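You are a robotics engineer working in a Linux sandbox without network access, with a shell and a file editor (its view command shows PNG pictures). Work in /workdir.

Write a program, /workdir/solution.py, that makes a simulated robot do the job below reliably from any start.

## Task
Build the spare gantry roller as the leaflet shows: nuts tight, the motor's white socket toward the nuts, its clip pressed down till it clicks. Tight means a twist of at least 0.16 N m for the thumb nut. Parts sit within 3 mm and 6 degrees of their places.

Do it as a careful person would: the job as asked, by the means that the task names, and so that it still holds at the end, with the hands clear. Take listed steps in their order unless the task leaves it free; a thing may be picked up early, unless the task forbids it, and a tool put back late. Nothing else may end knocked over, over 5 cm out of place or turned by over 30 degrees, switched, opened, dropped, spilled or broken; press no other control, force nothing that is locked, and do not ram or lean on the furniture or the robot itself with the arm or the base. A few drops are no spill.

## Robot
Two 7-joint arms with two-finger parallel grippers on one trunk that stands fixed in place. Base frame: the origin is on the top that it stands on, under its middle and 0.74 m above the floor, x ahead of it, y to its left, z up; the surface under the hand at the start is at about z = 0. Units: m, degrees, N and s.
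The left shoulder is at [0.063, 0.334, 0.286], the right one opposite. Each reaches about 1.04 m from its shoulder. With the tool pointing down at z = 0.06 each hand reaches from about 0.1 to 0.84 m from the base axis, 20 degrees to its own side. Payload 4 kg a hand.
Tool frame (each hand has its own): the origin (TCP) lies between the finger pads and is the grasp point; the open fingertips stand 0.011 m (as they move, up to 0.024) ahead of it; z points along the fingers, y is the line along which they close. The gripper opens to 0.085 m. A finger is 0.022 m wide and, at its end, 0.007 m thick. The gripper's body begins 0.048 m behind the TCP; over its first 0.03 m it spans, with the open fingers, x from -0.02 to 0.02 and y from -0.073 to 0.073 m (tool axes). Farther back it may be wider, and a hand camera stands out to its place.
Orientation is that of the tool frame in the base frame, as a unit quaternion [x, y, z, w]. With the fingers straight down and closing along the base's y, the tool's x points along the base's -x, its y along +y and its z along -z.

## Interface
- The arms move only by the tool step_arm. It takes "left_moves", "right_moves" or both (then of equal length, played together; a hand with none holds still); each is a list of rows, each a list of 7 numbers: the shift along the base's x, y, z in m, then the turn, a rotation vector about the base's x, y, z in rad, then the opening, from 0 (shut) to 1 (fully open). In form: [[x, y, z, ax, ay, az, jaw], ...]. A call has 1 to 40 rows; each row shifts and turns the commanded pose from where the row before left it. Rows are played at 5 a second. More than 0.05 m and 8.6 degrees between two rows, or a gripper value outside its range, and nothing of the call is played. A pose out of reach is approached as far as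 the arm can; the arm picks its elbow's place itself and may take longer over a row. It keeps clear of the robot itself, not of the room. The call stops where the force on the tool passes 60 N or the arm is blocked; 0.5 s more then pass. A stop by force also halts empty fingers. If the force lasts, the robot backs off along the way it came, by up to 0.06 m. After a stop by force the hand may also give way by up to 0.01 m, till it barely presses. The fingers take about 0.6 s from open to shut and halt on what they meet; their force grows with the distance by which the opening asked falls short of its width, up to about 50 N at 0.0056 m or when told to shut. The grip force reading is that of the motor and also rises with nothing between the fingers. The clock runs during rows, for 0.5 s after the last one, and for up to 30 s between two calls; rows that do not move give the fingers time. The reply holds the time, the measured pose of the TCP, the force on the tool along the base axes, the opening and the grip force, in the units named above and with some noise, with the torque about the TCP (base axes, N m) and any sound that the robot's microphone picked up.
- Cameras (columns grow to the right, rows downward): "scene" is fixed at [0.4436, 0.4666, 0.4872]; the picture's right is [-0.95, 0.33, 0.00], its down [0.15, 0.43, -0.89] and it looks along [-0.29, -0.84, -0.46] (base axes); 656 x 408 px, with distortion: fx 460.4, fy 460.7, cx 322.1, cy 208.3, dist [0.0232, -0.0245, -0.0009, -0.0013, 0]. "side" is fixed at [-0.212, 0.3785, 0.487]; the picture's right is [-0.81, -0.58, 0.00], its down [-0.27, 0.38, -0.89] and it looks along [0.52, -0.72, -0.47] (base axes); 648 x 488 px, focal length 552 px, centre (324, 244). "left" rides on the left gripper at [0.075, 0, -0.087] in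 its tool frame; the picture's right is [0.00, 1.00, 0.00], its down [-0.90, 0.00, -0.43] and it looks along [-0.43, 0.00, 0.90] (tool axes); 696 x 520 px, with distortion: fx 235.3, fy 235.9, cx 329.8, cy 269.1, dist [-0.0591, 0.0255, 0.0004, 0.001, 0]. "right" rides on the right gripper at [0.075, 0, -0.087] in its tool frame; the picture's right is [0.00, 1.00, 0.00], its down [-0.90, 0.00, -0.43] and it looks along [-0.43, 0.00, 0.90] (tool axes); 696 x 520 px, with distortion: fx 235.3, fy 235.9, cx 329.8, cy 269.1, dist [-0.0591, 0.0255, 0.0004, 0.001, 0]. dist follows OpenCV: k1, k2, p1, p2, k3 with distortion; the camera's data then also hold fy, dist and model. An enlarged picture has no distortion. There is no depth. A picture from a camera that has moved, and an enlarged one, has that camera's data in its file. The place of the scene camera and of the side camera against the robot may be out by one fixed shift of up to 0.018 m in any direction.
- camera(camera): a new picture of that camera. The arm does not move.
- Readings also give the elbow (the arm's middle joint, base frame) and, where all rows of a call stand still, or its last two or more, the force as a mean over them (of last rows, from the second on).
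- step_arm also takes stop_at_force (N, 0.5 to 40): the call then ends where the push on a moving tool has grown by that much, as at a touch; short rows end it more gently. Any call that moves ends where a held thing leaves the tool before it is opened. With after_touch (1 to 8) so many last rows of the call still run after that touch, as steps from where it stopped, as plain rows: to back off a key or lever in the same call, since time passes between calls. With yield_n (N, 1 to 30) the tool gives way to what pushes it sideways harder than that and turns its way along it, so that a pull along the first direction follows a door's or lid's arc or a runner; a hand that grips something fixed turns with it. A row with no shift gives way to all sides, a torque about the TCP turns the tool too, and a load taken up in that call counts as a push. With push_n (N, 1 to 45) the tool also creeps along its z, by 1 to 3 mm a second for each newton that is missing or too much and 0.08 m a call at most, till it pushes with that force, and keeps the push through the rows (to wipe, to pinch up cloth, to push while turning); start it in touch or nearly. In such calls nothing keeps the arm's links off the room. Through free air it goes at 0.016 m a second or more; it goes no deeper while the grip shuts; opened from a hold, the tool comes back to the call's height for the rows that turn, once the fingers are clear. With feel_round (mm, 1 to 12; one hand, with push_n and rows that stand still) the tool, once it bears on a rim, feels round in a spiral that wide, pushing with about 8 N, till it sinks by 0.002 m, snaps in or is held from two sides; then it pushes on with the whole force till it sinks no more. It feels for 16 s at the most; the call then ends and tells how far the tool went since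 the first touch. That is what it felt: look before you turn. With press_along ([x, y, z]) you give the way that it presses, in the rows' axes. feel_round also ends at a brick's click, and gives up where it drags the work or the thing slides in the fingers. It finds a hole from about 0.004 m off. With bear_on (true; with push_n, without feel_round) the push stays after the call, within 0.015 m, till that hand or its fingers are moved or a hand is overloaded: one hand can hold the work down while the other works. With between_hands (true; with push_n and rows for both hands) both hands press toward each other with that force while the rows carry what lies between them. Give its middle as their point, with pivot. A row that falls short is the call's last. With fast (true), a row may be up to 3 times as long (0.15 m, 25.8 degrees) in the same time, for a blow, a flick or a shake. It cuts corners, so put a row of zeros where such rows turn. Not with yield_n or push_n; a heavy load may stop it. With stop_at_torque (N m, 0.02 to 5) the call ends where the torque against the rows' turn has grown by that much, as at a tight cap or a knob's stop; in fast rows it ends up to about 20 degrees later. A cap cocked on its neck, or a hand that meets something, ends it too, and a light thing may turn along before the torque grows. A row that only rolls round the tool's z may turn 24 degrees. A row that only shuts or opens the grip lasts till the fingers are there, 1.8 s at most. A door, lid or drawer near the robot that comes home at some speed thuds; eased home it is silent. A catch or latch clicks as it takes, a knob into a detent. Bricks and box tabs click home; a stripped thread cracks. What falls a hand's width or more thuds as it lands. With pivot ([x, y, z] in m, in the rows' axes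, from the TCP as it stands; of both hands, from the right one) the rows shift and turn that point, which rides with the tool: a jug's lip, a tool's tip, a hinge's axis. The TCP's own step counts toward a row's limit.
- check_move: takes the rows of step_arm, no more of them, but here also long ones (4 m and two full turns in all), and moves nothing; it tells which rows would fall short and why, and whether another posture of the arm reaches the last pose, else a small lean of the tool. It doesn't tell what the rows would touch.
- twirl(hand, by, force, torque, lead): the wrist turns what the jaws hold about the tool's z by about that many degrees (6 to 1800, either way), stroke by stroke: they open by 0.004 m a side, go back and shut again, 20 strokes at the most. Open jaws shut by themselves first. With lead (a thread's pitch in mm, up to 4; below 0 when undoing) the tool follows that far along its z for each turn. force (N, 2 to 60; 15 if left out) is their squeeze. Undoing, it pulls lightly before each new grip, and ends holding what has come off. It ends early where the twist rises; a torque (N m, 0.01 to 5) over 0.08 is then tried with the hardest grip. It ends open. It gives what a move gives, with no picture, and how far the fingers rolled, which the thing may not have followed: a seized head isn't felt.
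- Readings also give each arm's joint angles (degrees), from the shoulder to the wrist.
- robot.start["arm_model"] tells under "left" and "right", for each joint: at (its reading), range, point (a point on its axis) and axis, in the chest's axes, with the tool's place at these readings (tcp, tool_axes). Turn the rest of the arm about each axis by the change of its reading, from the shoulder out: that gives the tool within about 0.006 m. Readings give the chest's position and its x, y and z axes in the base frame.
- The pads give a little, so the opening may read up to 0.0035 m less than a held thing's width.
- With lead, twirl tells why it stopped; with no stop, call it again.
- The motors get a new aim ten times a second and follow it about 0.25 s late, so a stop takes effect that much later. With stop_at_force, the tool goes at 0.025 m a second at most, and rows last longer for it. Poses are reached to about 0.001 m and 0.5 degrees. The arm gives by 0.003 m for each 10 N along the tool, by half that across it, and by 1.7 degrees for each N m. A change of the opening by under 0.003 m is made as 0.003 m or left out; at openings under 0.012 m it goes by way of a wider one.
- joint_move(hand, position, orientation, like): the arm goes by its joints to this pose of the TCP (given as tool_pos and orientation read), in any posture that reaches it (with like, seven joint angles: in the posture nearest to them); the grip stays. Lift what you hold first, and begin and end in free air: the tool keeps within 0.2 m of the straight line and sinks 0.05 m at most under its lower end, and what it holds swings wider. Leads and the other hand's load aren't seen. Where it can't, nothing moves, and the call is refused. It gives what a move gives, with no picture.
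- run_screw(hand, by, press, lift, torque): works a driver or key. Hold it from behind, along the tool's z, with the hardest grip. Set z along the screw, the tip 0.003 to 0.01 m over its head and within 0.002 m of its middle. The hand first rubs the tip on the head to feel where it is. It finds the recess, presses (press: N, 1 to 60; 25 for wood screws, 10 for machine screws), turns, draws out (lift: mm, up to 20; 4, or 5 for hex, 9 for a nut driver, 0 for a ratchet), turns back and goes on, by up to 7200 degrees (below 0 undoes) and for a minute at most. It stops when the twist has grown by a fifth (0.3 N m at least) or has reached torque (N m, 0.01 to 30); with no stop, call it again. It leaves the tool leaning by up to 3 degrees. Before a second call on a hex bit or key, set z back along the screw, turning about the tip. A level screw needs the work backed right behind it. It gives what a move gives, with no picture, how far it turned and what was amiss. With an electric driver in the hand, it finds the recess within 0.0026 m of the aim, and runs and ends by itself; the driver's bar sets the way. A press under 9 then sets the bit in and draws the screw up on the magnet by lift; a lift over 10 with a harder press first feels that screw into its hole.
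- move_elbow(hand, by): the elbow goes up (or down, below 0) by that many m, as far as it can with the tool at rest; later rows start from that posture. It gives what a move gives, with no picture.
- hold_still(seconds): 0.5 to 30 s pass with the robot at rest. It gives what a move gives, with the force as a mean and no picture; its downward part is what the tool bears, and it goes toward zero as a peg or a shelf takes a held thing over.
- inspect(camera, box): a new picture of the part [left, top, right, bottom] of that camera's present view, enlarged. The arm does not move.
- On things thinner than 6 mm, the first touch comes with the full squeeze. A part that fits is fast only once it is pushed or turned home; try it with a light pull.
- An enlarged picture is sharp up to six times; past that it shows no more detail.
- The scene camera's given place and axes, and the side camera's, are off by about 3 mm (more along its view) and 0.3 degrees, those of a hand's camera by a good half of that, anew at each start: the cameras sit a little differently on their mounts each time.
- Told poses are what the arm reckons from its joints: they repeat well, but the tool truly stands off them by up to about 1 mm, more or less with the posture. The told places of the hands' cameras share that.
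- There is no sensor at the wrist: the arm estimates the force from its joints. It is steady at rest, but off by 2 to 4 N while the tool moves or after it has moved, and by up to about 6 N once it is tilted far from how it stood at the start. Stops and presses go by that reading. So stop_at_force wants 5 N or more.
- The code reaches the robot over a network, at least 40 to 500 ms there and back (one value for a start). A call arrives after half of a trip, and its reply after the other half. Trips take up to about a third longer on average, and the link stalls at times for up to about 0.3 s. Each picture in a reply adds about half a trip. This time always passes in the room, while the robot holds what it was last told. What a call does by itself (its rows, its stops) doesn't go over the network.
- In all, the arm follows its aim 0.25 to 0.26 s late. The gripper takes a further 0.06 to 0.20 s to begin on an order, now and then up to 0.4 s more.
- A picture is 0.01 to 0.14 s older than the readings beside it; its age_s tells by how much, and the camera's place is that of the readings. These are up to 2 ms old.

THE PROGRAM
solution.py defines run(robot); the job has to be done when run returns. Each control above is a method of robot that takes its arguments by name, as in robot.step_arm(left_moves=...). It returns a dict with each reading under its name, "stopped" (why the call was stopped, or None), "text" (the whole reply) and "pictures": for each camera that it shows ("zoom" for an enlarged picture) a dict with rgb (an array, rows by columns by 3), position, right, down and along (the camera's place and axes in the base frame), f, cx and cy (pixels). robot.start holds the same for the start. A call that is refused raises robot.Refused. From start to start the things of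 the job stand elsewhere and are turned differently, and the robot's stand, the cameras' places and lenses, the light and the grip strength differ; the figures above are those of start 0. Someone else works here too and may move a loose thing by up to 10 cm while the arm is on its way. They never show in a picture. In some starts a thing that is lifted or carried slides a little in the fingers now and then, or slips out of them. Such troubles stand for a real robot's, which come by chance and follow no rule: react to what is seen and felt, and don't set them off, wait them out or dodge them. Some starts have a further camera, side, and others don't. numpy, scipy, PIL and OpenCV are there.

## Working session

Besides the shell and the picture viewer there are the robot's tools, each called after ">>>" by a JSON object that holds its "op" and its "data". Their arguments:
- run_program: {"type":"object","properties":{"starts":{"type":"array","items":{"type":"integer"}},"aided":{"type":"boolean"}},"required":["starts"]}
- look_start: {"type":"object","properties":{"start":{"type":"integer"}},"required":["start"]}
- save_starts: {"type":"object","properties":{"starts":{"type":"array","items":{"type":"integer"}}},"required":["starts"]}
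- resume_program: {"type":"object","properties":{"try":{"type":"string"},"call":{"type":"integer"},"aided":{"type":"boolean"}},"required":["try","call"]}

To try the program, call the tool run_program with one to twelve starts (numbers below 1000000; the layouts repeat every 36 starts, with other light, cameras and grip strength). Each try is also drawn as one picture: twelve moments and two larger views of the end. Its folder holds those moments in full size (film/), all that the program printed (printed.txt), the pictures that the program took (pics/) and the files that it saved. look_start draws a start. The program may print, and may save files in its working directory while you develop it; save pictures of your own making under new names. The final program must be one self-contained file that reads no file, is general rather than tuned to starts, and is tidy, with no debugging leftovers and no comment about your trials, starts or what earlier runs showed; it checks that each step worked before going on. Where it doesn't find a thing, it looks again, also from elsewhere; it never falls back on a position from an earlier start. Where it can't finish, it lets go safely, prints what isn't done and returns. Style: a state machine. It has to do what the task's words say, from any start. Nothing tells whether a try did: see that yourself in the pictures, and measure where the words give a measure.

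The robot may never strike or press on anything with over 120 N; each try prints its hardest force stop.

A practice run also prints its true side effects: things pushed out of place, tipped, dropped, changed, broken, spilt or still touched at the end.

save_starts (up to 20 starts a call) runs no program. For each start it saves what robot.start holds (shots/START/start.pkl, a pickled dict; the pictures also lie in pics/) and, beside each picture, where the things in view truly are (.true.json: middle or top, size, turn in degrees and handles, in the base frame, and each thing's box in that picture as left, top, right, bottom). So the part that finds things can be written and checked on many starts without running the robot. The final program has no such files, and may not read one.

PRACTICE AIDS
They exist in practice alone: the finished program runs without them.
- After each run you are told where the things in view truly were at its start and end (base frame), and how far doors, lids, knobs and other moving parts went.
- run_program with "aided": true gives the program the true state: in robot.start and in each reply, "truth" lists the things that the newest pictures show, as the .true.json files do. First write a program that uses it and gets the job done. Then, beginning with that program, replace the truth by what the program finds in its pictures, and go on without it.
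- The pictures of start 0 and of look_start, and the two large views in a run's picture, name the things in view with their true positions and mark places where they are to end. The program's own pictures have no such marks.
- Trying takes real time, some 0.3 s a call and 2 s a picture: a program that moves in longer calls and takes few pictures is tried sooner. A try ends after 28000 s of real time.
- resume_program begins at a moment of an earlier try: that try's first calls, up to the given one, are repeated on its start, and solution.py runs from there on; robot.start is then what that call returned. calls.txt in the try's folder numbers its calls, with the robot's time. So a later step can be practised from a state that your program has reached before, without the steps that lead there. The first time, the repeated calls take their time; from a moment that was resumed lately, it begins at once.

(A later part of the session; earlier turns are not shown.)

View /workdir/view/sc0.png

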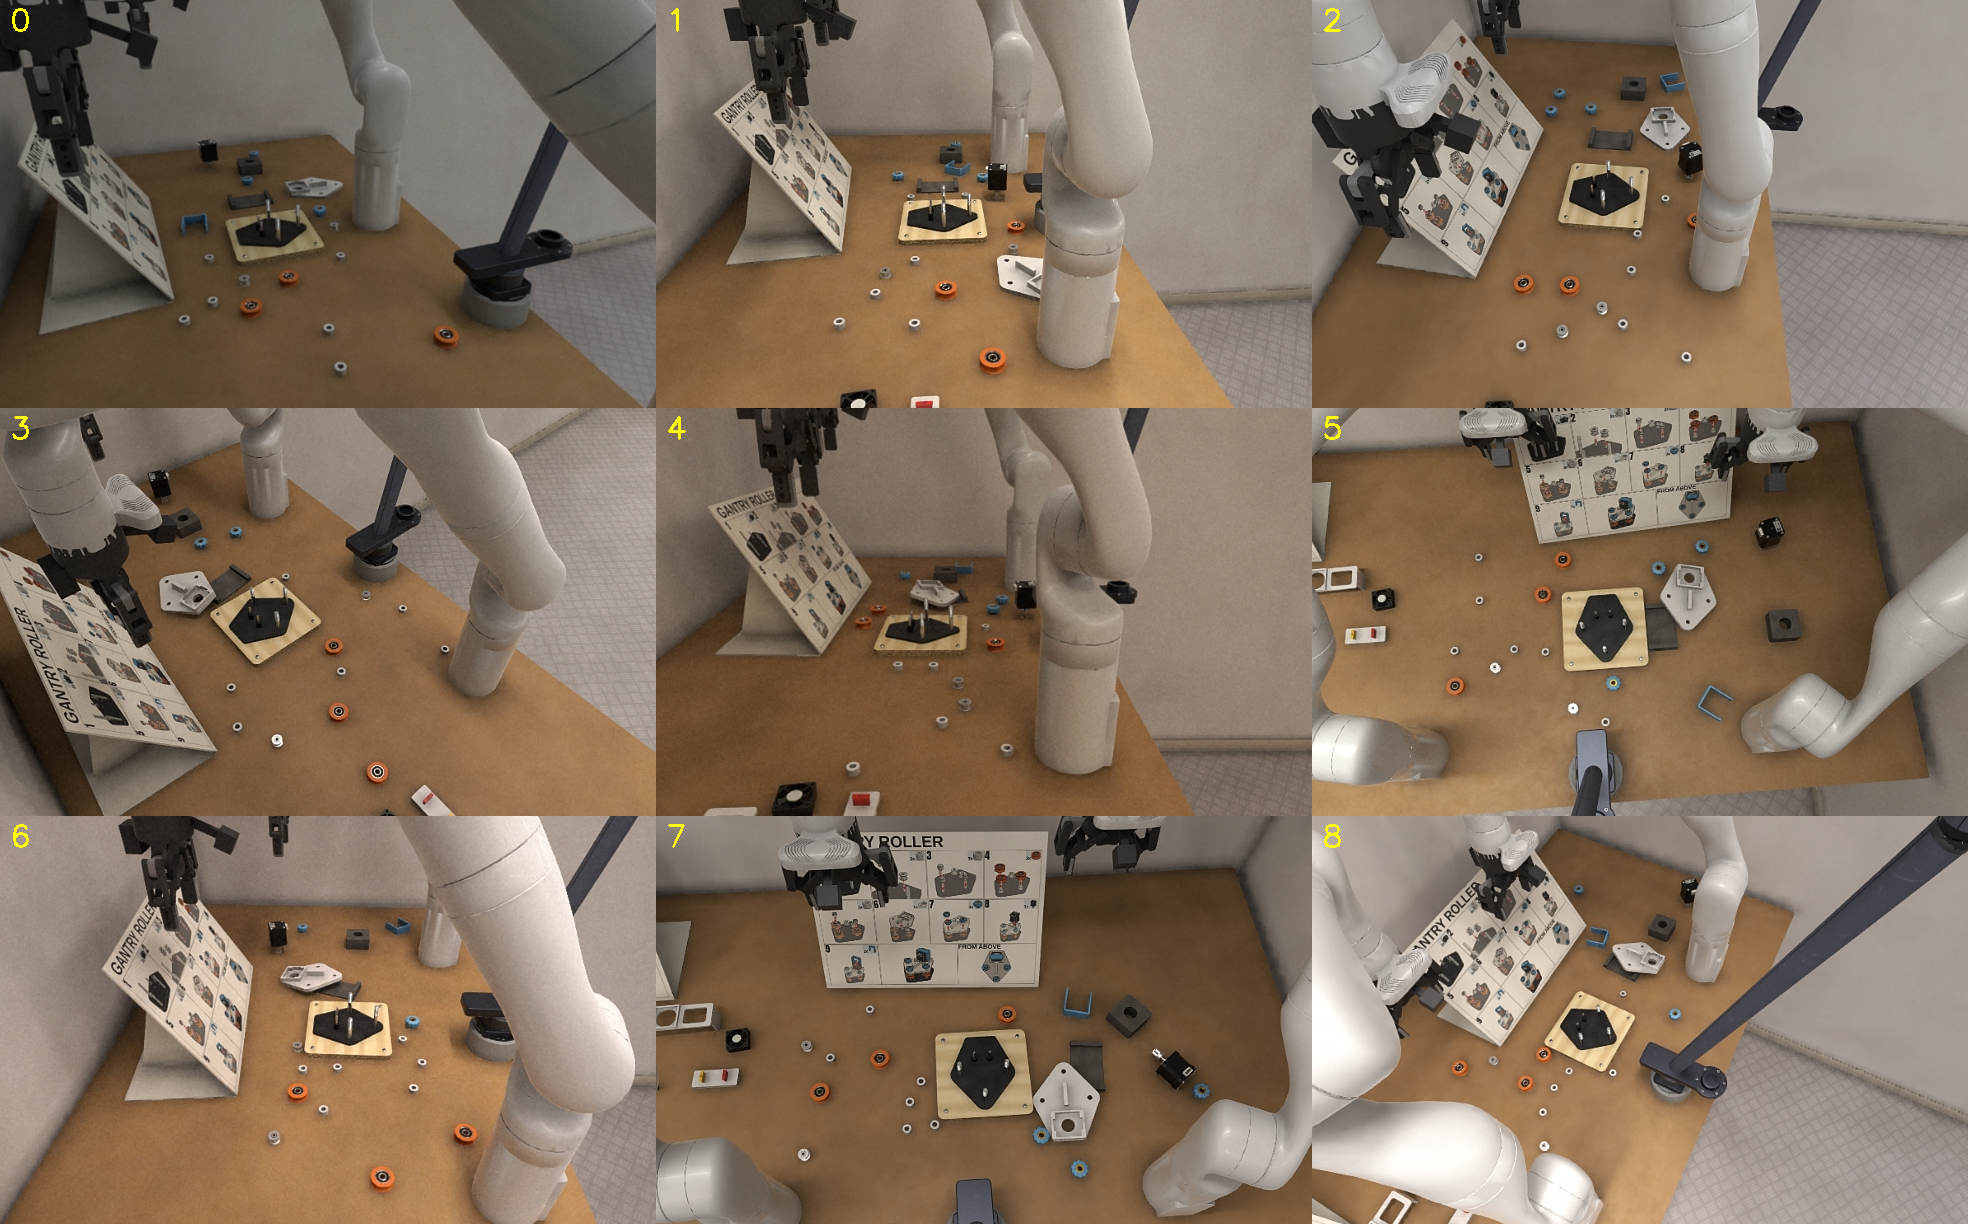

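View /workdir/view/sc1.png

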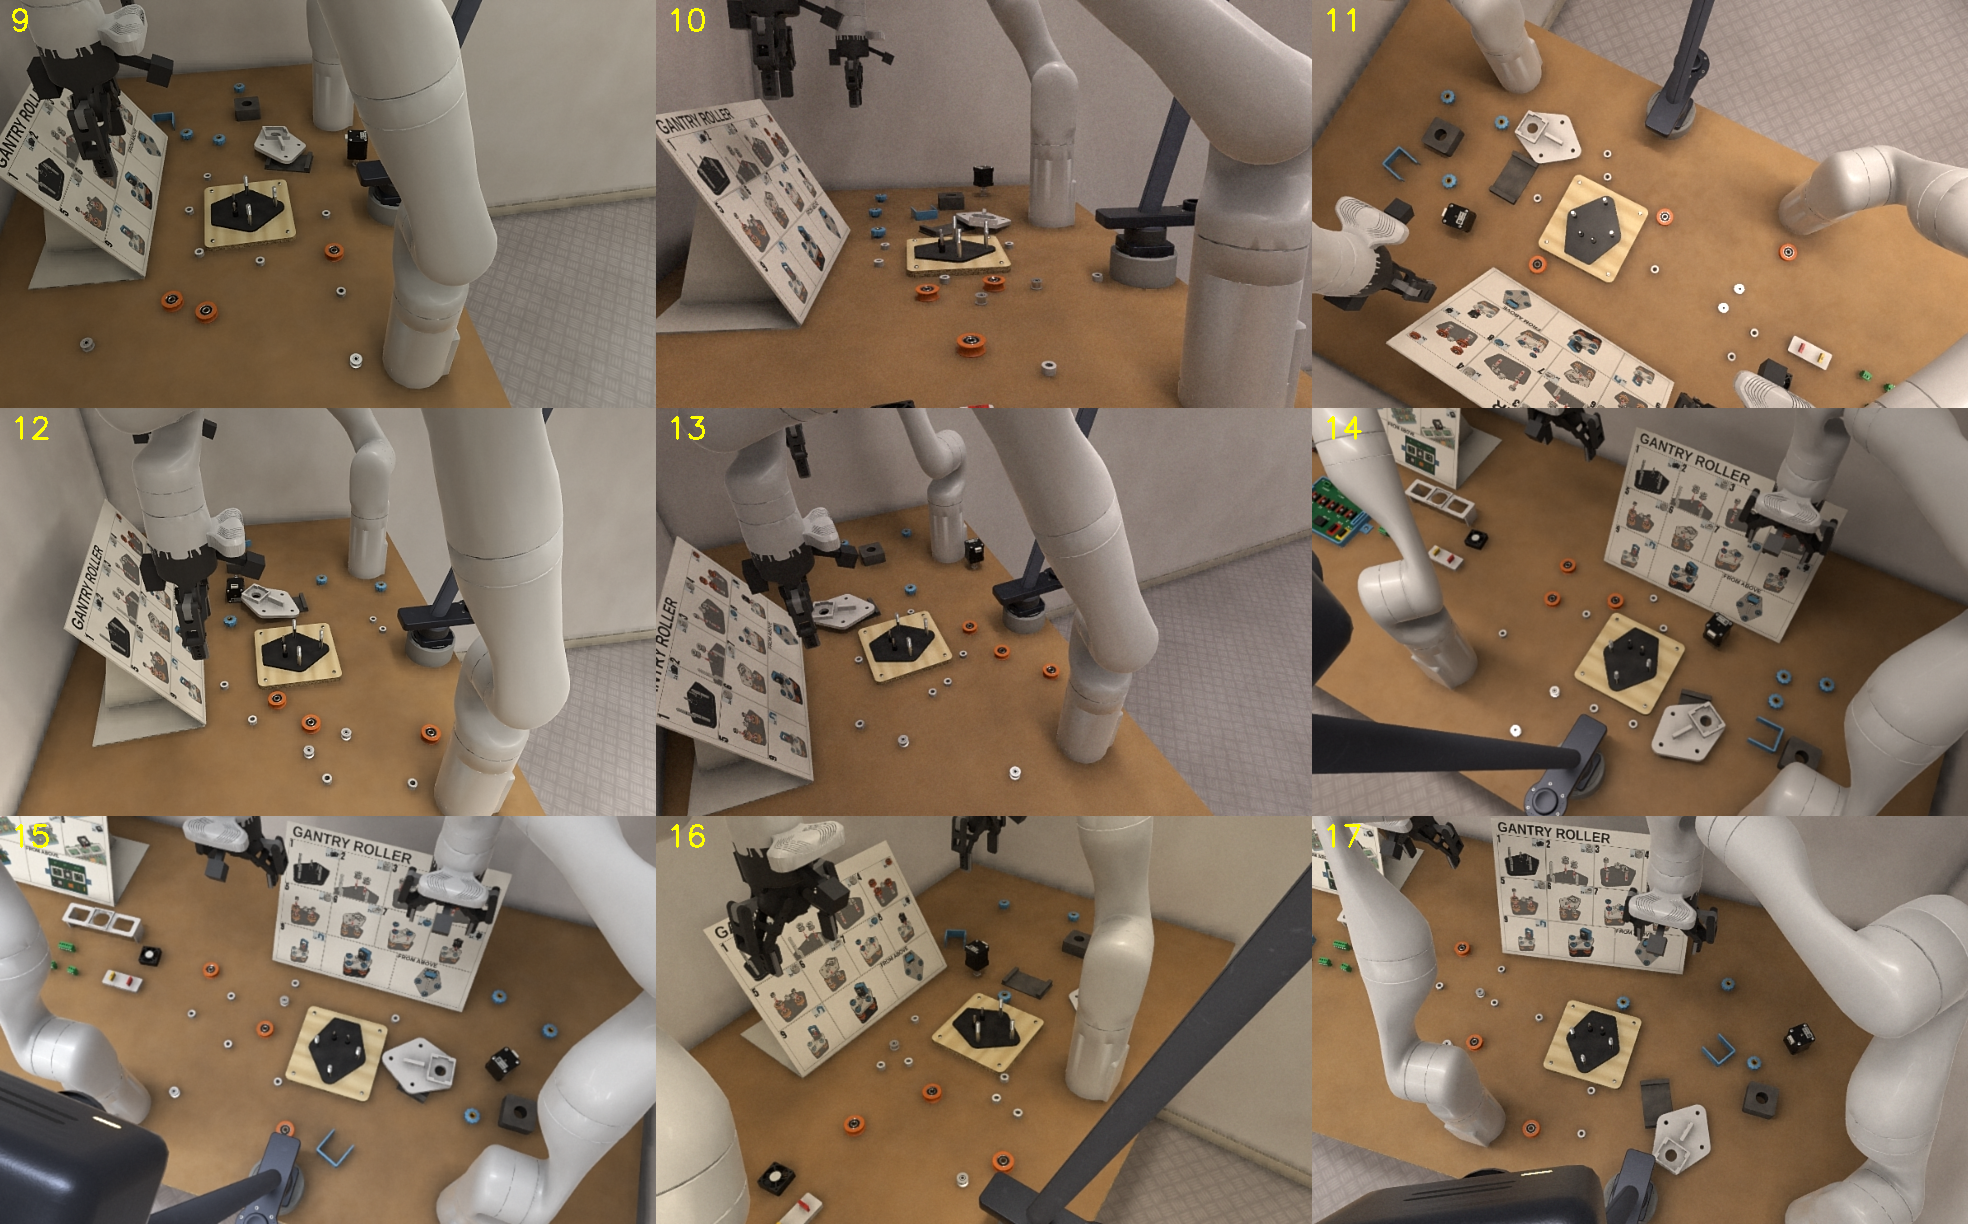

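```bash
cd /workdir; cat > solution.py <<'E'
import numpy as np, cv2
def run(robot):
    s=robot.start
    for k,box in enumerate([[140,0,400,180],[150,25,270,100],[265,25,385,100],[160,80,280,135],[265,80,385,135],[160,120,280,175],[265,120,385,175]]):
        r=robot.inspect(camera='scene',box=box)
    print(r['text'])
    print({a:(b if a!='rgb' else b.shape) for a,b in r['pictures']['zoom'].items()})
    r=robot.step_arm(left_moves=[[0,0,0,0,0,0,1]])
    print(r['text']); print(r.keys(), r['pictures'].keys())
    print([m for m in dir(robot) if not m.startswith('_')])
E
```

```text
(no output)
```

>>> {"op": "run_program", "data": {"starts": [7]}}

```text
start 7: the program ran to its end; ended at 3 s after 8 calls; force stops 0; side effects: none; picture: runs/003_start7/film.png
truly, at the start (base frame, m): spacer middle [0.43, 0.179, 0.005], turned 158.0 degrees; spacer middle [0.187, 0.11, 0.005], turned 46.0 degrees; grooved wheel middle [0.4, -0.086, 0.007], turned -49.0 degrees; spacer middle [0.236, 0.104, 0.005], turned 83.0 degrees; spacer middle [0.332, 0.25, 0.005], turned -99.0 degrees; grooved wheel middle [0.265, 0.265, 0.007], turned 51.0 degrees; spacer middle [0.192, 0.061, 0.005], turned -88.0 degrees; spacer middle [0.274, 0.083, 0.005], turned -126.0 degrees; grooved wheel middle [0.323, 0.158, 0.007], turned -81.0 degrees; belt idler middle [0.36, 0.296, 0.006], turned -125.0 degrees; belt idler middle [0.154, 0.286, 0.006], turned -124.0 degrees; motor plate middle [0.218, -0.173, 0.021], turned 87.0 degrees; stepper motor middle [0.272, -0.372, 0.024], turned 127.0 degrees; thumb nut middle [0.158, -0.123, 0.009], turned -136.0 degrees; thumb nut middle [0.097, -0.18, 0.009], turned 177.0 degrees; thumb nut middle [0.221, -0.419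, 0.009], turned 81.0 degrees
truly, at the end (base frame, m): spacer middle [0.43, 0.179, 0.005], turned 158.0 degrees; spacer middle [0.187, 0.11, 0.005], turned 46.0 degrees; grooved wheel middle [0.4, -0.086, 0.007], turned -49.0 degrees; spacer middle [0.236, 0.104, 0.005], turned 83.0 degrees; spacer middle [0.332, 0.25, 0.005], turned -99.0 degrees; grooved wheel middle [0.265, 0.265, 0.007], turned 51.0 degrees; spacer middle [0.192, 0.061, 0.005], turned -88.0 degrees; spacer middle [0.274, 0.083, 0.005], turned -126.0 degrees; grooved wheel middle [0.323, 0.158, 0.007], turned -81.0 degrees; belt idler middle [0.36, 0.296, 0.006], turned -125.0 degrees; belt idler middle [0.154, 0.286, 0.006], turned -124.0 degrees; motor plate middle [0.218, -0.173, 0.021], turned 87.0 degrees; stepper motor middle [0.272, -0.372, 0.024], turned 127.0 degrees; thumb nut middle [0.158, -0.123, 0.009], turned -136.0 degrees; thumb nut middle [0.097, -0.18, 0.009], turned 177.0 degrees; thumb nut middle [0.221, -0.419, 0.009], turned 81.0 degrees
5.47 times; it has an f, cx and cy of its own
{'position': array([-0.094 ,  0.0016,  0.9671]), 'right': array([-0.0723, -0.9974,  0.    ]), 'down': array([-0.8907,  0.0645, -0.4499]), 'along': array([ 0.4487, -0.0325, -0.8931]), 'f': 3036.7, 'cx': 312.0, 'cy': 537.5, 'age_s': 0.051, 'rgb': (412, 656, 3)}
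time_s: 2.7
left_tool_pos: [0.4333, 0.1535, 0.3295]
left_orientation: [0.001, 1.0, 0.0, 0.0]
left_force: [-0.1, 0.0, 0.0]
left_mean force: [0.01, 0.0, 0.0]
left_wrist_torque: [-0.01, -0.01, 0.0]
left_finger_gap: 0.0853
left_grasp_force: 0.1
left_joint angles: [-4.0, 18.6, -40.7, 84.7, 12.1, 81.2, 143.0]
left_elbow: [0.189, 0.346, 0.6861]
right_tool_pos: [0.4963, -0.2223, 0.3074]
right_orientation: [0.0, 1.0, 0.0, 0.001]
right_force: [-0.1, 0.1, 0.1]
right_mean force: [-0.08, -0.04, 0.06]
right_wrist_torque: [-0.01, -0.02, -0.01]
right_finger_gap: 0.0853
right_grasp_force: 0.1
right_joint angles: [-23.3, 32.0, -63.2, 80.9, 28.4, 84.1, 140.9]
right_elbow: [0.257, -0.4242, 0.6458]
left joints allow a turn about the tool's z of: [80.0, -330.0]
chest position: [-0.0001, -0.0001, 0.2859]
chest axes: [[1.0, 0.0, 0.0], [0.0, 1.0, 0.0], [0.0, 0.0, 1.0]]
dict_keys(['stopped', 'text', 'time_s', 'left_tool_pos', 'left_orientation', 'left_force', 'left_mean force', 'left_wrist_torque', 'left_finger_gap', 'left_grasp_force', 'left_joint angles', 'left_elbow', 'right_tool_pos', 'right_orientation', 'right_force', 'right_mean force', 'right_wrist_torque', 'right_finger_gap', 'right_grasp_force', 'right_joint angles', 'right_elbow', "left joints allow a turn about the tool's z of", 'chest position', 'chest axes', 'pictures']) dict_keys([])
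['Refused', 'start']
```

```bash
cd /workdir; ls -R runs/003_start7; cat runs/003_start7/calls.txt; python3 -c "
import cv2,numpy as np,glob
f=sorted(glob.glob('runs/003_start7/pics/*zoom.png'))
print(f)
im=[cv2.resize(cv2.imread(x),(984,int(984*cv2.imread(x).shape[0]/656)),interpolation=cv2.INTER_CUBIC) for x in f[1:]]
print([i.shape for i in im])
cv2.imwrite('view/leaf.png',np.vstack([np.hstack(im[i:i+2]) for i in (0,2,4)]))
"
```

```text
runs/003_start7:
calls.txt
film
film.png
pics
printed.txt
solution.py

runs/003_start7/film:
00_0s.png
01_0s.png
02_0s.png
03_0s.png
04_0s.png
05_0s.png
06_3s.png
07_3s.png
08_3s.png
09_3s.png
10_3s.png
11_3s.png

runs/003_start7/pics:
000_left.json
000_left.png
000_right.json
000_right.png
000_scene.json
000_scene.png
000_side.json
000_side.png
001_zoom.json
001_zoom.png
002_zoom.json
002_zoom.png
003_zoom.json
003_zoom.png
004_zoom.json
004_zoom.png
005_zoom.json
005_zoom.png
006_zoom.json
006_zoom.png
007_zoom.json
007_zoom.png
1 0.1 s inspect
2 0.4 s inspect
3 0.7 s inspect
4 1.0 s inspect
5 1.2 s inspect
6 1.5 s inspect
7 1.7 s inspect
8 2.7 s step_arm
['runs/003_start7/pics/001_zoom.png', 'runs/003_start7/pics/002_zoom.png', 'runs/003_start7/pics/003_zoom.png', 'runs/003_start7/pics/004_zoom.png', 'runs/003_start7/pics/005_zoom.png', 'runs/003_start7/pics/006_zoom.png', 'runs/003_start7/pics/007_zoom.png']
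[(618, 984, 3), (618, 984, 3), (618, 984, 3), (618, 984, 3), (618, 984, 3), (618, 984, 3)]
```

```bash
cd /workdir; python3 -c "
import cv2,numpy as np,glob
f=sorted(glob.glob('runs/003_start7/pics/*zoom.png'))
im=[cv2.imread(x) for x in f[1:]]
h=max(i.shape[0] for i in im)
im=[cv2.copyMakeBorder(i,0,h-i.shape[0],0,656-i.shape[1],0) for i in im]
cv2.imwrite('view/leaf.png',np.vstack([np.hstack(im[i:i+2]) for i in (0,2,4)]))
"
```

```text
(no output)
```

View /workdir/view/leaf.png

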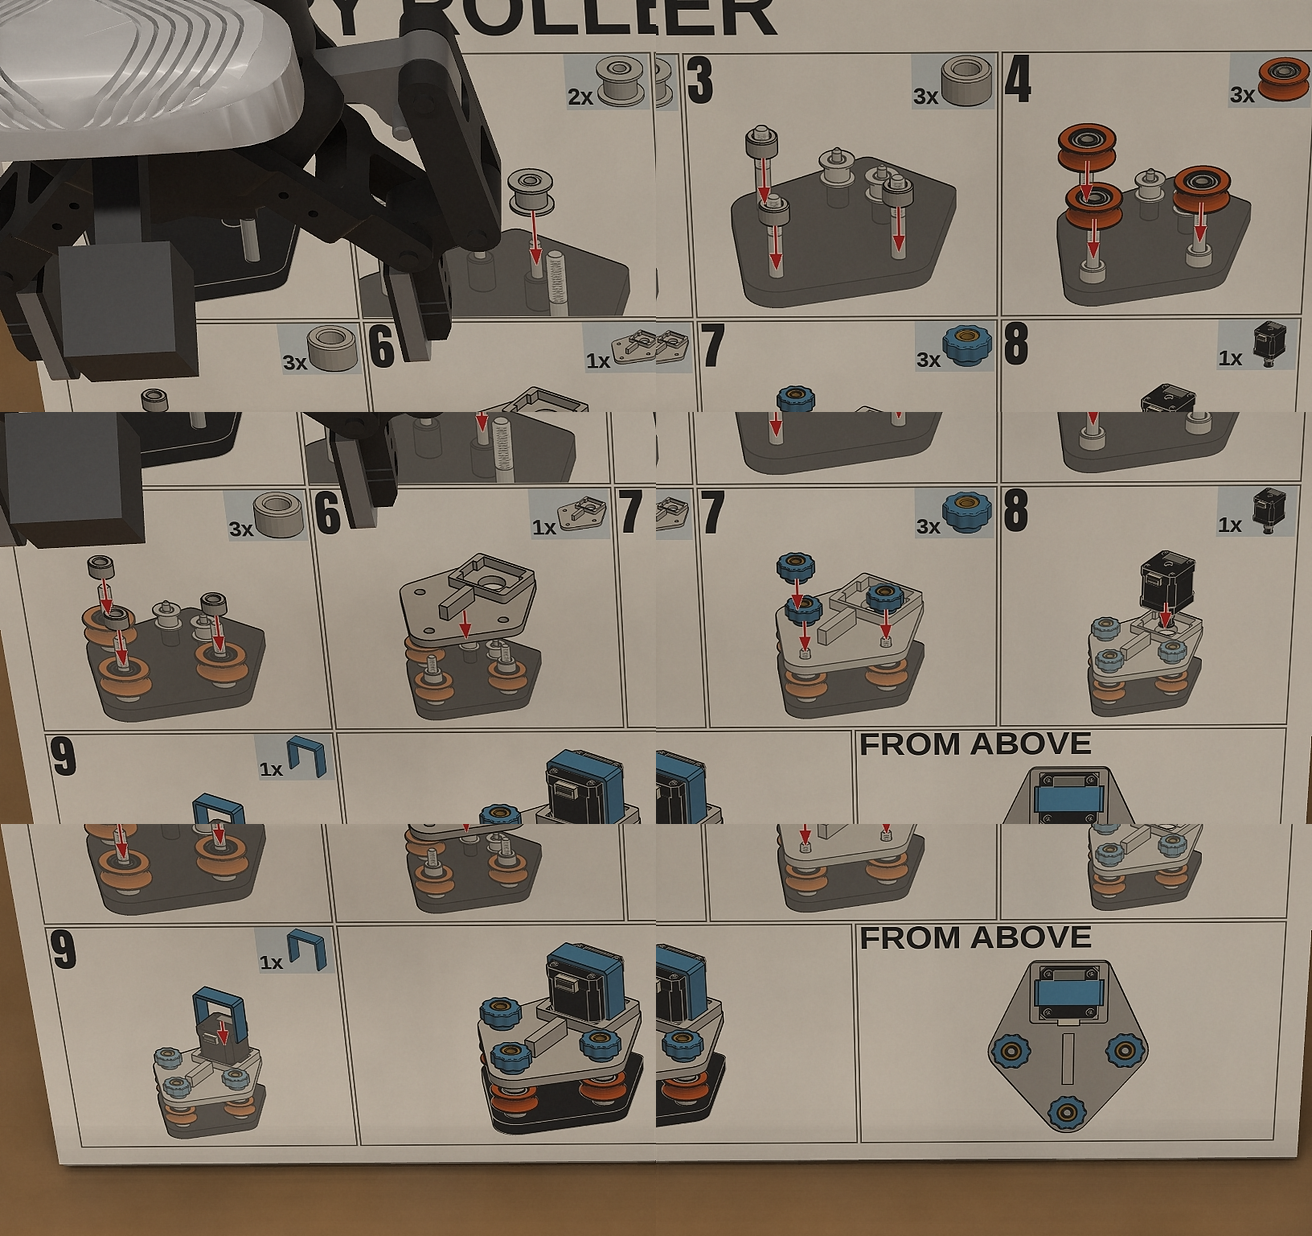

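View /workdir/runs/003_start7/film.png

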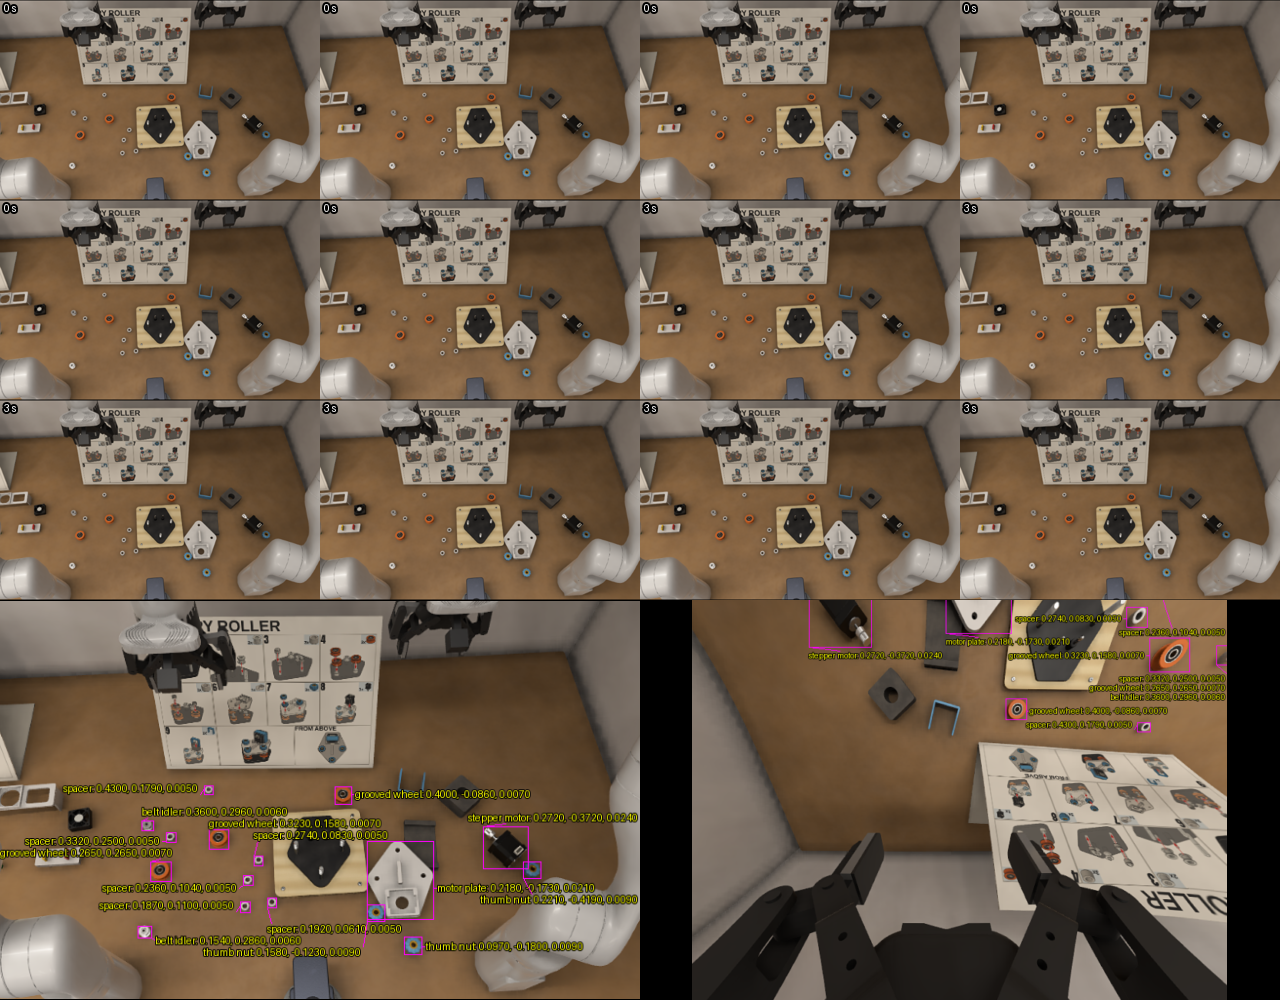

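```bash
cd /workdir; cat > dev/truth.py <<'E'
import json,glob
def things(s):
    th={}
    for f in sorted(glob.glob(f'/workdir/shots/{s}/pics/*.true.json')):
        for t in json.load(open(f))['things']:
            t.pop('box',None)
            th[(t['name'],tuple(t['centre']))]=t
    return list(th.values())
if __name__=='__main__':
    for s in range(36):
        print(s,[ (t['name'][:5],t['centre'],t['yaw'],t['tilt']) for t in things(s) if t['name'] in('motor plate','stepper motor')], [t for t in things(s) if t['tilt'] and t['name'] not in('motor plate','stepper motor')])
E
python3 dev/truth.py
```

```text
0 [('motor', [0.129, -0.526, 0.011], -92.0, 0), ('stepp', [0.362, -0.751, 0.038], 97.0, 0)] []
1 [('motor', [0.09, 0.172, 0.011], 37.0, 0), ('stepp', [0.113, -0.143, 0.038], 82.0, 0)] []
2 [('motor', [0.172, -0.055, 0.011], -171.0, 0), ('stepp', [0.113, 0.087, 0.038], 33.0, 0)] []
3 [('motor', [0.375, -0.2, 0.019], 14.0, 10), ('stepp', [0.245, -0.52, 0.038], -109.0, 0)] []
4 [('motor', [0.276, -0.234, 0.023], -161.0, 8), ('stepp', [0.077, -0.13, 0.038], 94.0, 0)] []
5 [('motor', [0.334, -0.209, 0.02], -99.0, 10), ('stepp', [0.45, -0.383, 0.038], -167.0, 0)] []
6 [('motor', [0.369, -0.206, 0.022], -102.0, 9), ('stepp', [0.463, -0.345, 0.038], -74.0, 0)] []
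7 [('motor', [0.218, -0.173, 0.021], 87.0, 11), ('stepp', [0.272, -0.372, 0.024], 127.0, 90)] []
8 [('motor', [0.228, -0.275, 0.024], 92.0, 13), ('stepp', [0.183, -0.52, 0.038], -132.0, 0)] []
9 [('motor', [0.197, -0.229, 0.022], -174.0, 12), ('stepp', [0.042, -0.154, 0.038], 79.0, 0)] []
10 [('motor', [0.204, -0.334, 0.019], -10.0, 9), ('stepp', [0.163, -0.607, 0.038], -66.0, 0)] []
11 [('motor', [0.158, -0.199, 0.013], 178.0, 2), ('stepp', [0.391, -0.266, 0.038], 8.0, 0)] []
12 [('motor', [0.318, -0.199, 0.024], -125.0, 9), ('stepp', [0.403, -0.274, 0.024], -3.0, 90)] []
13 [('motor', [0.38, -0.184, 0.025], -106.0, 0), ('stepp', [0.018, -0.241, 0.038], -180.0, 0)] []
14 [('motor', [0.155, -0.141, 0.025], -122.0, 8), ('stepp', [0.357, -0.108, 0.038], -102.0, 0)] []
15 [('motor', [0.299, -0.19, 0.025], -178.0, 0), ('stepp', [0.337, -0.344, 0.038], 51.0, 0)] []
16 [('motor', [0.139, -0.531, 0.011], -174.0, 0), ('stepp', [0.41, -0.482, 0.038], -12.0, 0)] []
17 [('motor', [0.144, -0.065, 0.02], 74.0, 10), ('stepp', [0.395, -0.238, 0.038], -141.0, 0)] []
18 [('motor', [0.194, -0.013, 0.023], 44.0, 10), ('stepp', [0.34, -0.166, 0.038], 158.0, 0)] []
19 [('motor', [0.152, -0.504, 0.025], 107.0, 0), ('stepp', [0.065, -0.622, 0.038], -178.0, 0)] []
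20 [('motor', [0.28, -0.204, 0.023], -147.0, 8), ('stepp', [0.357, -0.347, 0.038], 112.0, 0)] []
21 [('motor', [0.234, -0.2, 0.025], 60.0, 0), ('stepp', [0.081, -0.169, 0.038], -155.0, 0)] []
22 [('motor', [0.294, -0.201, 0.025], -85.0, 0), ('stepp', [0.152, -0.311, 0.038], 61.0, 0)] []
23 [('motor', [0.33, -0.229, 0.025], -105.0, 0), ('stepp', [0.556, -0.335, 0.038], 170.0, 0)] []
24 [('motor', [0.247, -0.065, 0.023], -75.0, 9), ('stepp', [0.029, -0.094, 0.038], 1.0, 0)] []
25 [('motor', [0.239, -0.415, 0.022], 45.0, 13), ('stepp', [0.394, -0.687, 0.038], 17.0, 0)] []
26 [('motor', [0.216, -0.236, 0.022], -40.0, 10), ('stepp', [0.184, -0.369, 0.024], 54.0, 90)] []
27 [('motor', [0.421, -0.396, 0.011], -135.0, 0), ('stepp', [0.226, -0.361, 0.038], -36.0, 0)] []
28 [('motor', [0.225, -0.418, 0.022], -180.0, 12), ('stepp', [0.147, -0.606, 0.038], -114.0, 0)] []
29 [('motor', [0.327, -0.26, 0.021], -102.0, 11), ('stepp', [0.388, -0.394, 0.038], -104.0, 0)] []
30 [('motor', [0.287, -0.082, 0.022], 82.0, 11), ('stepp', [0.344, -0.233, 0.038], 19.0, 0)] []
31 [('motor', [0.219, -0.555, 0.025], 139.0, 15), ('stepp', [0.247, -0.788, 0.038], 62.0, 0)] []
32 [('motor', [0.367, -0.493, 0.02], -179.0, 8), ('stepp', [0.074, -0.626, 0.038], -156.0, 0)] []
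33 [('motor', [0.254, -0.158, 0.022], -120.0, 10), ('stepp', [0.461, -0.267, 0.038], -40.0, 0)] []
34 [('motor', [0.293, -0.245, 0.025], -71.0, 0), ('stepp', [0.11, -0.174, 0.038], 39.0, 0)] []
35 [('motor', [0.146, -0.488, 0.02], 63.0, 7), ('stepp', [0.439, -0.585, 0.038], -71.0, 0)] []
```

```bash
cd /workdir; cat > dev/base0.py <<'E'
import numpy as np, cv2, time, pickle, json
from scipy.spatial.transform import Rotation as Rot
np.set_printoptions(precision=4, suppress=True, linewidth=200)
DOWN=np.diag([-1.,1,-1])
def rz(d): return Rot.from_euler('z',d,degrees=True).as_matrix()
def ry(d): return Rot.from_euler('y',d,degrees=True).as_matrix()
def rx(d): return Rot.from_euler('x',d,degrees=True).as_matrix()
def down(yaw,pitch=0): return rz(yaw)@ry(pitch)@DOWN
class B:
    def __init__(s,robot):
        s.robot=robot; s.r=robot.start; s.jaw={h:min(1,s.r[h+'_finger_gap']/0.085) for h in('left','right')}; s.log=open('log.txt','w'); s.shots=[]
        s.cam={}
        for h in ('left','right'):
            s.cam[h]=(np.array([0.075,0,-0.087]),np.array([[0,1,0],[-0.9026,0,-0.4305],[-0.4305,0,0.9026]]).T)
        s.K=None
    def say(s,*a): print(*a,file=s.log,flush=True)
    def pose(s,h): return np.array(s.r[h+'_tool_pos']),Rot.from_quat(s.r[h+'_orientation']).as_matrix()
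    def call(s,name,**k):
        t=time.time()
        r=getattr(s.robot,name)(**k)
        if 'left_tool_pos' in r: s.r=r
        s.say('##',name,{a:b for a,b in k.items() if 'moves' not in a},'real %.1f'%(time.time()-t)); s.say(r['text'])
        return r
    def go(s,h,p,R=None,jaw=None,spin=0,step=0.04,**k):
        p0,R0=s.pose(h)
        if R is None: R=R0
        if jaw is not None: s.jaw[h]=jaw
        R1=rz(spin)@R0
        rv=Rot.from_matrix(R@R1.T).as_rotvec()
        n=int(max(1,np.ceil(np.linalg.norm(p-p0)/step),np.ceil((abs(spin)+np.degrees(np.linalg.norm(rv)))/8)))
        Rs=[Rot.from_rotvec(rv*i/n).as_matrix()@rz(spin*i/n)@R0 for i in range(n+1)]
        rows=[[*map(float,(p-p0)/n),*map(float,Rot.from_matrix(Rs[i+1]@Rs[i].T).as_rotvec()),s.jaw[h]] for i in range(n)]
        for i in range(0,n,40): r=s.call('step_arm',**{h+'_moves':rows[i:i+40]},**k)
        p1,R1=s.pose(h)
        s.say('ERR',p1-p,np.degrees(Rot.from_matrix(R1@R.T).as_rotvec()))
        return r
    def zoom(s,h,P,rad,tag=''):
        p,R=s.pose(h); c,A=s.cam[h]
        q=(R@A).T@(P-(p+R@c))
        pic=s.robot.start['pictures'][h] if s.K is None else s.K[h]
        x,y=q[:2]/q[2]; d=pic['dist']; r2=x*x+y*y; k=1+d[0]*r2+d[1]*r2*r2
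        u,v=pic['cx']+pic['f']*x*k,pic['cy']+pic['f']*y*k
        H,W=pic['rgb'].shape[:2]
        hh=max(pic['f']*rad/q[2],H/12); hw=hh*W/H
        u=np.clip(u,hw,W-hw); v=np.clip(v,hh,H-hh)
        r=s.call('inspect',camera=h,box=[int(u-hw),int(v-hh),int(u+hw),int(v+hh)])
        z=r['pictures']['zoom']; z=dict(z); z.update(tag=tag,hand=h,tool=(p,R)); s.shots.append(z)
        return z
    def save(s): pickle.dump(s.shots,open('shots.pkl','wb'))
E
cat dev/base0.py > solution.py; cat >> solution.py <<'E'
def run(robot):
    b=B(robot)
    t0=time.time()
    b.call('camera',camera='left')
    J=np.array([0.30,-0.02,0.05])
    h='left'
    b.go('right',np.array([0.35,-0.45,0.3]))
    last=0
    b.go(h,np.array([0.30,0.0,0.2]))
    for yaw in (0,60,120,180,240,300):
        b.go(h,np.array([J[0],J[1],0.15]),down(yaw),spin=yaw-last); last=yaw
        b.zoom(h,J,0.09,'jig')
        b.zoom(h,J+[0.03,0,0],0.04,'jig')
    b.go(h,np.array([0.30,0.2,0.2]),down(90),spin=-210)
    for name,P in (('spacer',[0.274,0.083,0.005]),('wheel',[0.323,0.158,0.007]),('idler',[0.36,0.296,0.006])):
        P=np.array(P)
        b.go(h,P+[0,0,0.12],down(90))
        b.go(h,P+[0,0,0.03],down(90)); b.zoom(h,P,0.02,name)
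        b.go(h,P+[0,-0.06,0.07],down(90,-30)); b.zoom(h,P,0.02,name)
        b.go(h,P+[0,0,0.12],down(90))
    b.go(h,np.array([0.35,0.4,0.3]))
    h='right'; last=0
    for name,P,rad,z in (('plate',[0.218,-0.173,0.021],0.085,0.1),('motor',[0.272,-0.372,0.024],0.05,0.1),('clip',[0.41,-0.21,0.01],0.05,0.08),('nut',[0.221,-0.419,0.009],0.025,0.1)):
        P=np.array(P)
        for yaw in ((0,90,180,270) if last==0 else (270,180,90,0)):
            b.go(h,np.array([P[0],P[1],z]),down(yaw),spin=yaw-last); last=yaw
            b.zoom(h,P,rad,name)
    b.save()
    print('real',time.time()-t0)
E
```

```text
(no output)
```

>>> {"op": "run_program", "data": {"starts": [7]}}

```text
start 7: the program ran to its end; ended at 82 s after 73 calls; force stops 0; side effects: none; picture: runs/004_start7/film.png
truly, at the start (base frame, m): spacer middle [0.43, 0.179, 0.005], turned 158.0 degrees; spacer middle [0.187, 0.11, 0.005], turned 46.0 degrees; grooved wheel middle [0.4, -0.086, 0.007], turned -49.0 degrees; spacer middle [0.236, 0.104, 0.005], turned 83.0 degrees; spacer middle [0.332, 0.25, 0.005], turned -99.0 degrees; grooved wheel middle [0.265, 0.265, 0.007], turned 51.0 degrees; spacer middle [0.192, 0.061, 0.005], turned -88.0 degrees; spacer middle [0.274, 0.083, 0.005], turned -126.0 degrees; grooved wheel middle [0.323, 0.158, 0.007], turned -81.0 degrees; belt idler middle [0.36, 0.296, 0.006], turned -125.0 degrees; belt idler middle [0.154, 0.286, 0.006], turned -124.0 degrees; motor plate middle [0.218, -0.173, 0.021], turned 87.0 degrees; stepper motor middle [0.272, -0.372, 0.024], turned 127.0 degrees; thumb nut middle [0.158, -0.123, 0.009], turned -136.0 degrees; thumb nut middle [0.097, -0.18, 0.009], turned 177.0 degrees; thumb nut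 middle [0.221, -0.419, 0.009], turned 81.0 degrees
truly, at the end (base frame, m): spacer middle [0.43, 0.179, 0.005], turned 158.0 degrees; spacer middle [0.187, 0.11, 0.005], turned 46.0 degrees; grooved wheel middle [0.4, -0.086, 0.007], turned -49.0 degrees; spacer middle [0.236, 0.104, 0.005], turned 83.0 degrees; spacer middle [0.332, 0.25, 0.005], turned -99.0 degrees; grooved wheel middle [0.265, 0.265, 0.007], turned 51.0 degrees; spacer middle [0.192, 0.061, 0.005], turned -88.0 degrees; spacer middle [0.245, 0.158, 0.005], turned -125.0 degrees; grooved wheel middle [0.323, 0.158, 0.007], turned -81.0 degrees; belt idler middle [0.36, 0.296, 0.006], turned -125.0 degrees; belt idler middle [0.154, 0.286, 0.006], turned -124.0 degrees; motor plate middle [0.218, -0.173, 0.021], turned 87.0 degrees; stepper motor middle [0.272, -0.372, 0.024], turned 127.0 degrees; thumb nut middle [0.158, -0.123, 0.009], turned -136.0 degrees; thumb nut middle [0.097, -0.18, 0.009], turned 177.0 degrees; thumb nut middle [0.221, -0.419, 0.009], turned 81.0 degrees
real 87.21978712081909
```

```bash
cd /workdir; ls runs/004_start7; grep -E "ERR|##|short|allow" runs/004_start7/log.txt | cut -c1-150 | head -60; cat > dev/sheet.py <<'E'
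import cv2,numpy as np,sys
def sheet(ims,out,cols=3,w=None,labels=None):
    ims=[i if i.ndim==3 else cv2.cvtColor(i,cv2.COLOR_GRAY2BGR) for i in ims]
    if w: ims=[cv2.resize(i,(w,int(i.shape[0]*w/i.shape[1])),interpolation=cv2.INTER_AREA) for i in ims]
    H=max(i.shape[0] for i in ims); W=max(i.shape[1] for i in ims)
    ims=[cv2.copyMakeBorder(i,0,H-i.shape[0],0,W-i.shape[1],0) for i in ims]
    for k,i in enumerate(ims): cv2.putText(i,str(labels[k] if labels else k),(5,18),0,0.55,(255,255,0),2)
    while len(ims)%cols: ims.append(np.zeros_like(ims[0]))
    cv2.imwrite(out,cv2.cvtColor(np.vstack([np.hstack(ims[i:i+cols]) for i in range(0,len(ims),cols)]),cv2.COLOR_RGB2BGR))
E
python3 -c "
import sys; sys.path.insert(0,'dev')
from sheet import *; import pickle
S=pickle.load(open('runs/004_start7/shots.pkl','rb'))
print([(i,s['tag']) for i,s in enumerate(S)])
sheet([S[i]['rgb'] for i in (0,1,4,5,6,9)],'view/a.png',3,w=600)
sheet([S[i]['rgb'] for i in (14,15,16,17,30,31)],'view/b.png',3,w=500)
sheet([S[i]['rgb'] for i in (18,19,20,21,22,23,24,25,26,27,28,29)],'view/c.png',4,w=500)
"
```

```text
calls.txt
film
film.png
log.txt
pics
printed.txt
shots.pkl
solution.py
## camera {'camera': 'left'} real 1.0
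## step_arm {} real 1.6
right joints allow a turn about the tool's z of: [360.0, -50.0]
ERR [-0.0001  0.0003  0.0004] [ 0.2288 -0.2294  0.1148]
## step_arm {} real 1.5
left joints allow a turn about the tool's z of: [120.0, -360.0]
ERR [ 0.0001 -0.0002 -0.0001] [ 0.1145 -0.1147 -0.0001]
## step_arm {} real 0.7
left joints allow a turn about the tool's z of: [110.0, -360.0]
ERR [0.     0.     0.0001] [0.1146 0.1146 0.    ]
## inspect {'camera': 'left', 'box': [188, 149, 470, 359]} real 1.3
## inspect {'camera': 'left', 'box': [270, 240, 388, 328]} real 0.8
## step_arm {} real 1.6
left joints allow a turn about the tool's z of: [170.0, -300.0]
ERR [ 0.0005 -0.0002  0.001 ] [ 0.2711 -0.2404  0.0015]
## inspect {'camera': 'left', 'box': [190, 147, 471, 357]} real 0.8
## inspect {'camera': 'left', 'box': [240, 223, 361, 313]} real 0.9
## step_arm {} real 1.5
left joints allow a turn about the tool's z of: [230.0, -240.0]
ERR [-0.0006  0.0002 -0.0002] [ 0.0266 -0.4123 -0.0015]
## inspect {'camera': 'left', 'box': [188, 148, 471, 359]} real 1.4
## inspect {'camera': 'left', 'box': [233, 188, 363, 285]} real 0.9
## step_arm {} real 1.4
left joints allow a turn about the tool's z of: [290.0, -180.0]
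ERR [ 0.0003  0.0003 -0.0005] [-0.2292 -0.2292  0.    ]
## inspect {'camera': 'left', 'box': [188, 149, 470, 360]} real 0.9
## inspect {'camera': 'left', 'box': [262, 170, 396, 270]} real 0.9
## step_arm {} real 1.5
left joints allow a turn about the tool's z of: [350.0, -120.0]
ERR [ 0.0001  0.0002 -0.0003] [-0.313   0.0839  0.2572]
## inspect {'camera': 'left', 'box': [188, 148, 470, 359]} real 1.3
## inspect {'camera': 'left', 'box': [296, 188, 425, 285]} real 0.8
## step_arm {} real 1.6
left joints allow a turn about the tool's z of: [360.0, -60.0]
ERR [ 0.0005  0.0005 -0.0004] [-0.1412  0.2138 -0.2572]
## inspect {'camera': 'left', 'box': [188, 148, 470, 359]} real 0.9
## inspect {'camera': 'left', 'box': [298, 224, 419, 315]} real 0.9
## step_arm {} real 3.8
left joints allow a turn about the tool's z of: [110.0, -240.0]
ERR [ 0.0007 -0.001   0.0019] [-0.2431  0.2431 -0.1621]
## step_arm {} real 1.9
left joints allow a turn about the tool's z of: [220.0, -300.0]
ERR [-0.0008  0.0003 -0.0001] [ 0.081 -0.081  0.081]
## step_arm {} real 1.4
left joints allow a turn about the tool's z of: [200.0, -290.0]
ERR [ 0.0004 -0.0007  0.0004] [ 0.081 -0.081  0.081]
## inspect {'camera': 'left', 'box': [272, 255, 388, 342]} real 0.8
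## step_arm {} real 1.0
left joints allow a turn about the tool's z of: [210.0, -240.0]
ERR [ 0.0008  0.0005 -0.    ] [-0.2572  0.0573  0.0992]
## inspect {'camera': 'left', 'box': [272, 233, 388, 320]} real 1.1
## step_arm {} real 1.0
left joints allow a turn about the tool's z of: [220.0, -300.0]
ERR [-0.0009  0.0004  0.0002] [-0.081   0.081  -0.1621]
## step_arm {} real 0.9
left joints allow a turn about the tool's z of: [200.0, -320.0]
ERR [-0.0001  0.     -0.0004] [-0.081   0.2431  0.    ]
## step_arm {} real 0.9
left joints allow a turn about the tool's z of: [190.0, -310.0]
ERR [ 0.0005 -0.0004  0.0001] [ 0.1621 -0.3242  0.    ]
[(0, 'jig'), (1, 'jig'), (2, 'jig'), (3, 'jig'), (4, 'jig'), (5, 'jig'), (6, 'jig'), (7, 'jig'), (8, 'jig'), (9, 'jig'), (10, 'jig'), (11, 'jig'), (12, 'spacer'), (13, 'spacer'), (14, 'wheel'), (15, 'wheel'), (16, 'idler'), (17, 'idler'), (18, 'plate'), (19, 'plate'), (20, 'plate'), (21, 'plate'), (22, 'motor'), (23, 'motor'), (24, 'motor'), (25, 'motor'), (26, 'clip'), (27, 'clip'), (28, 'clip'), (29, 'clip'), (30, 'nut'), (31, 'nut'), (32, 'nut'), (33, 'nut')]
```

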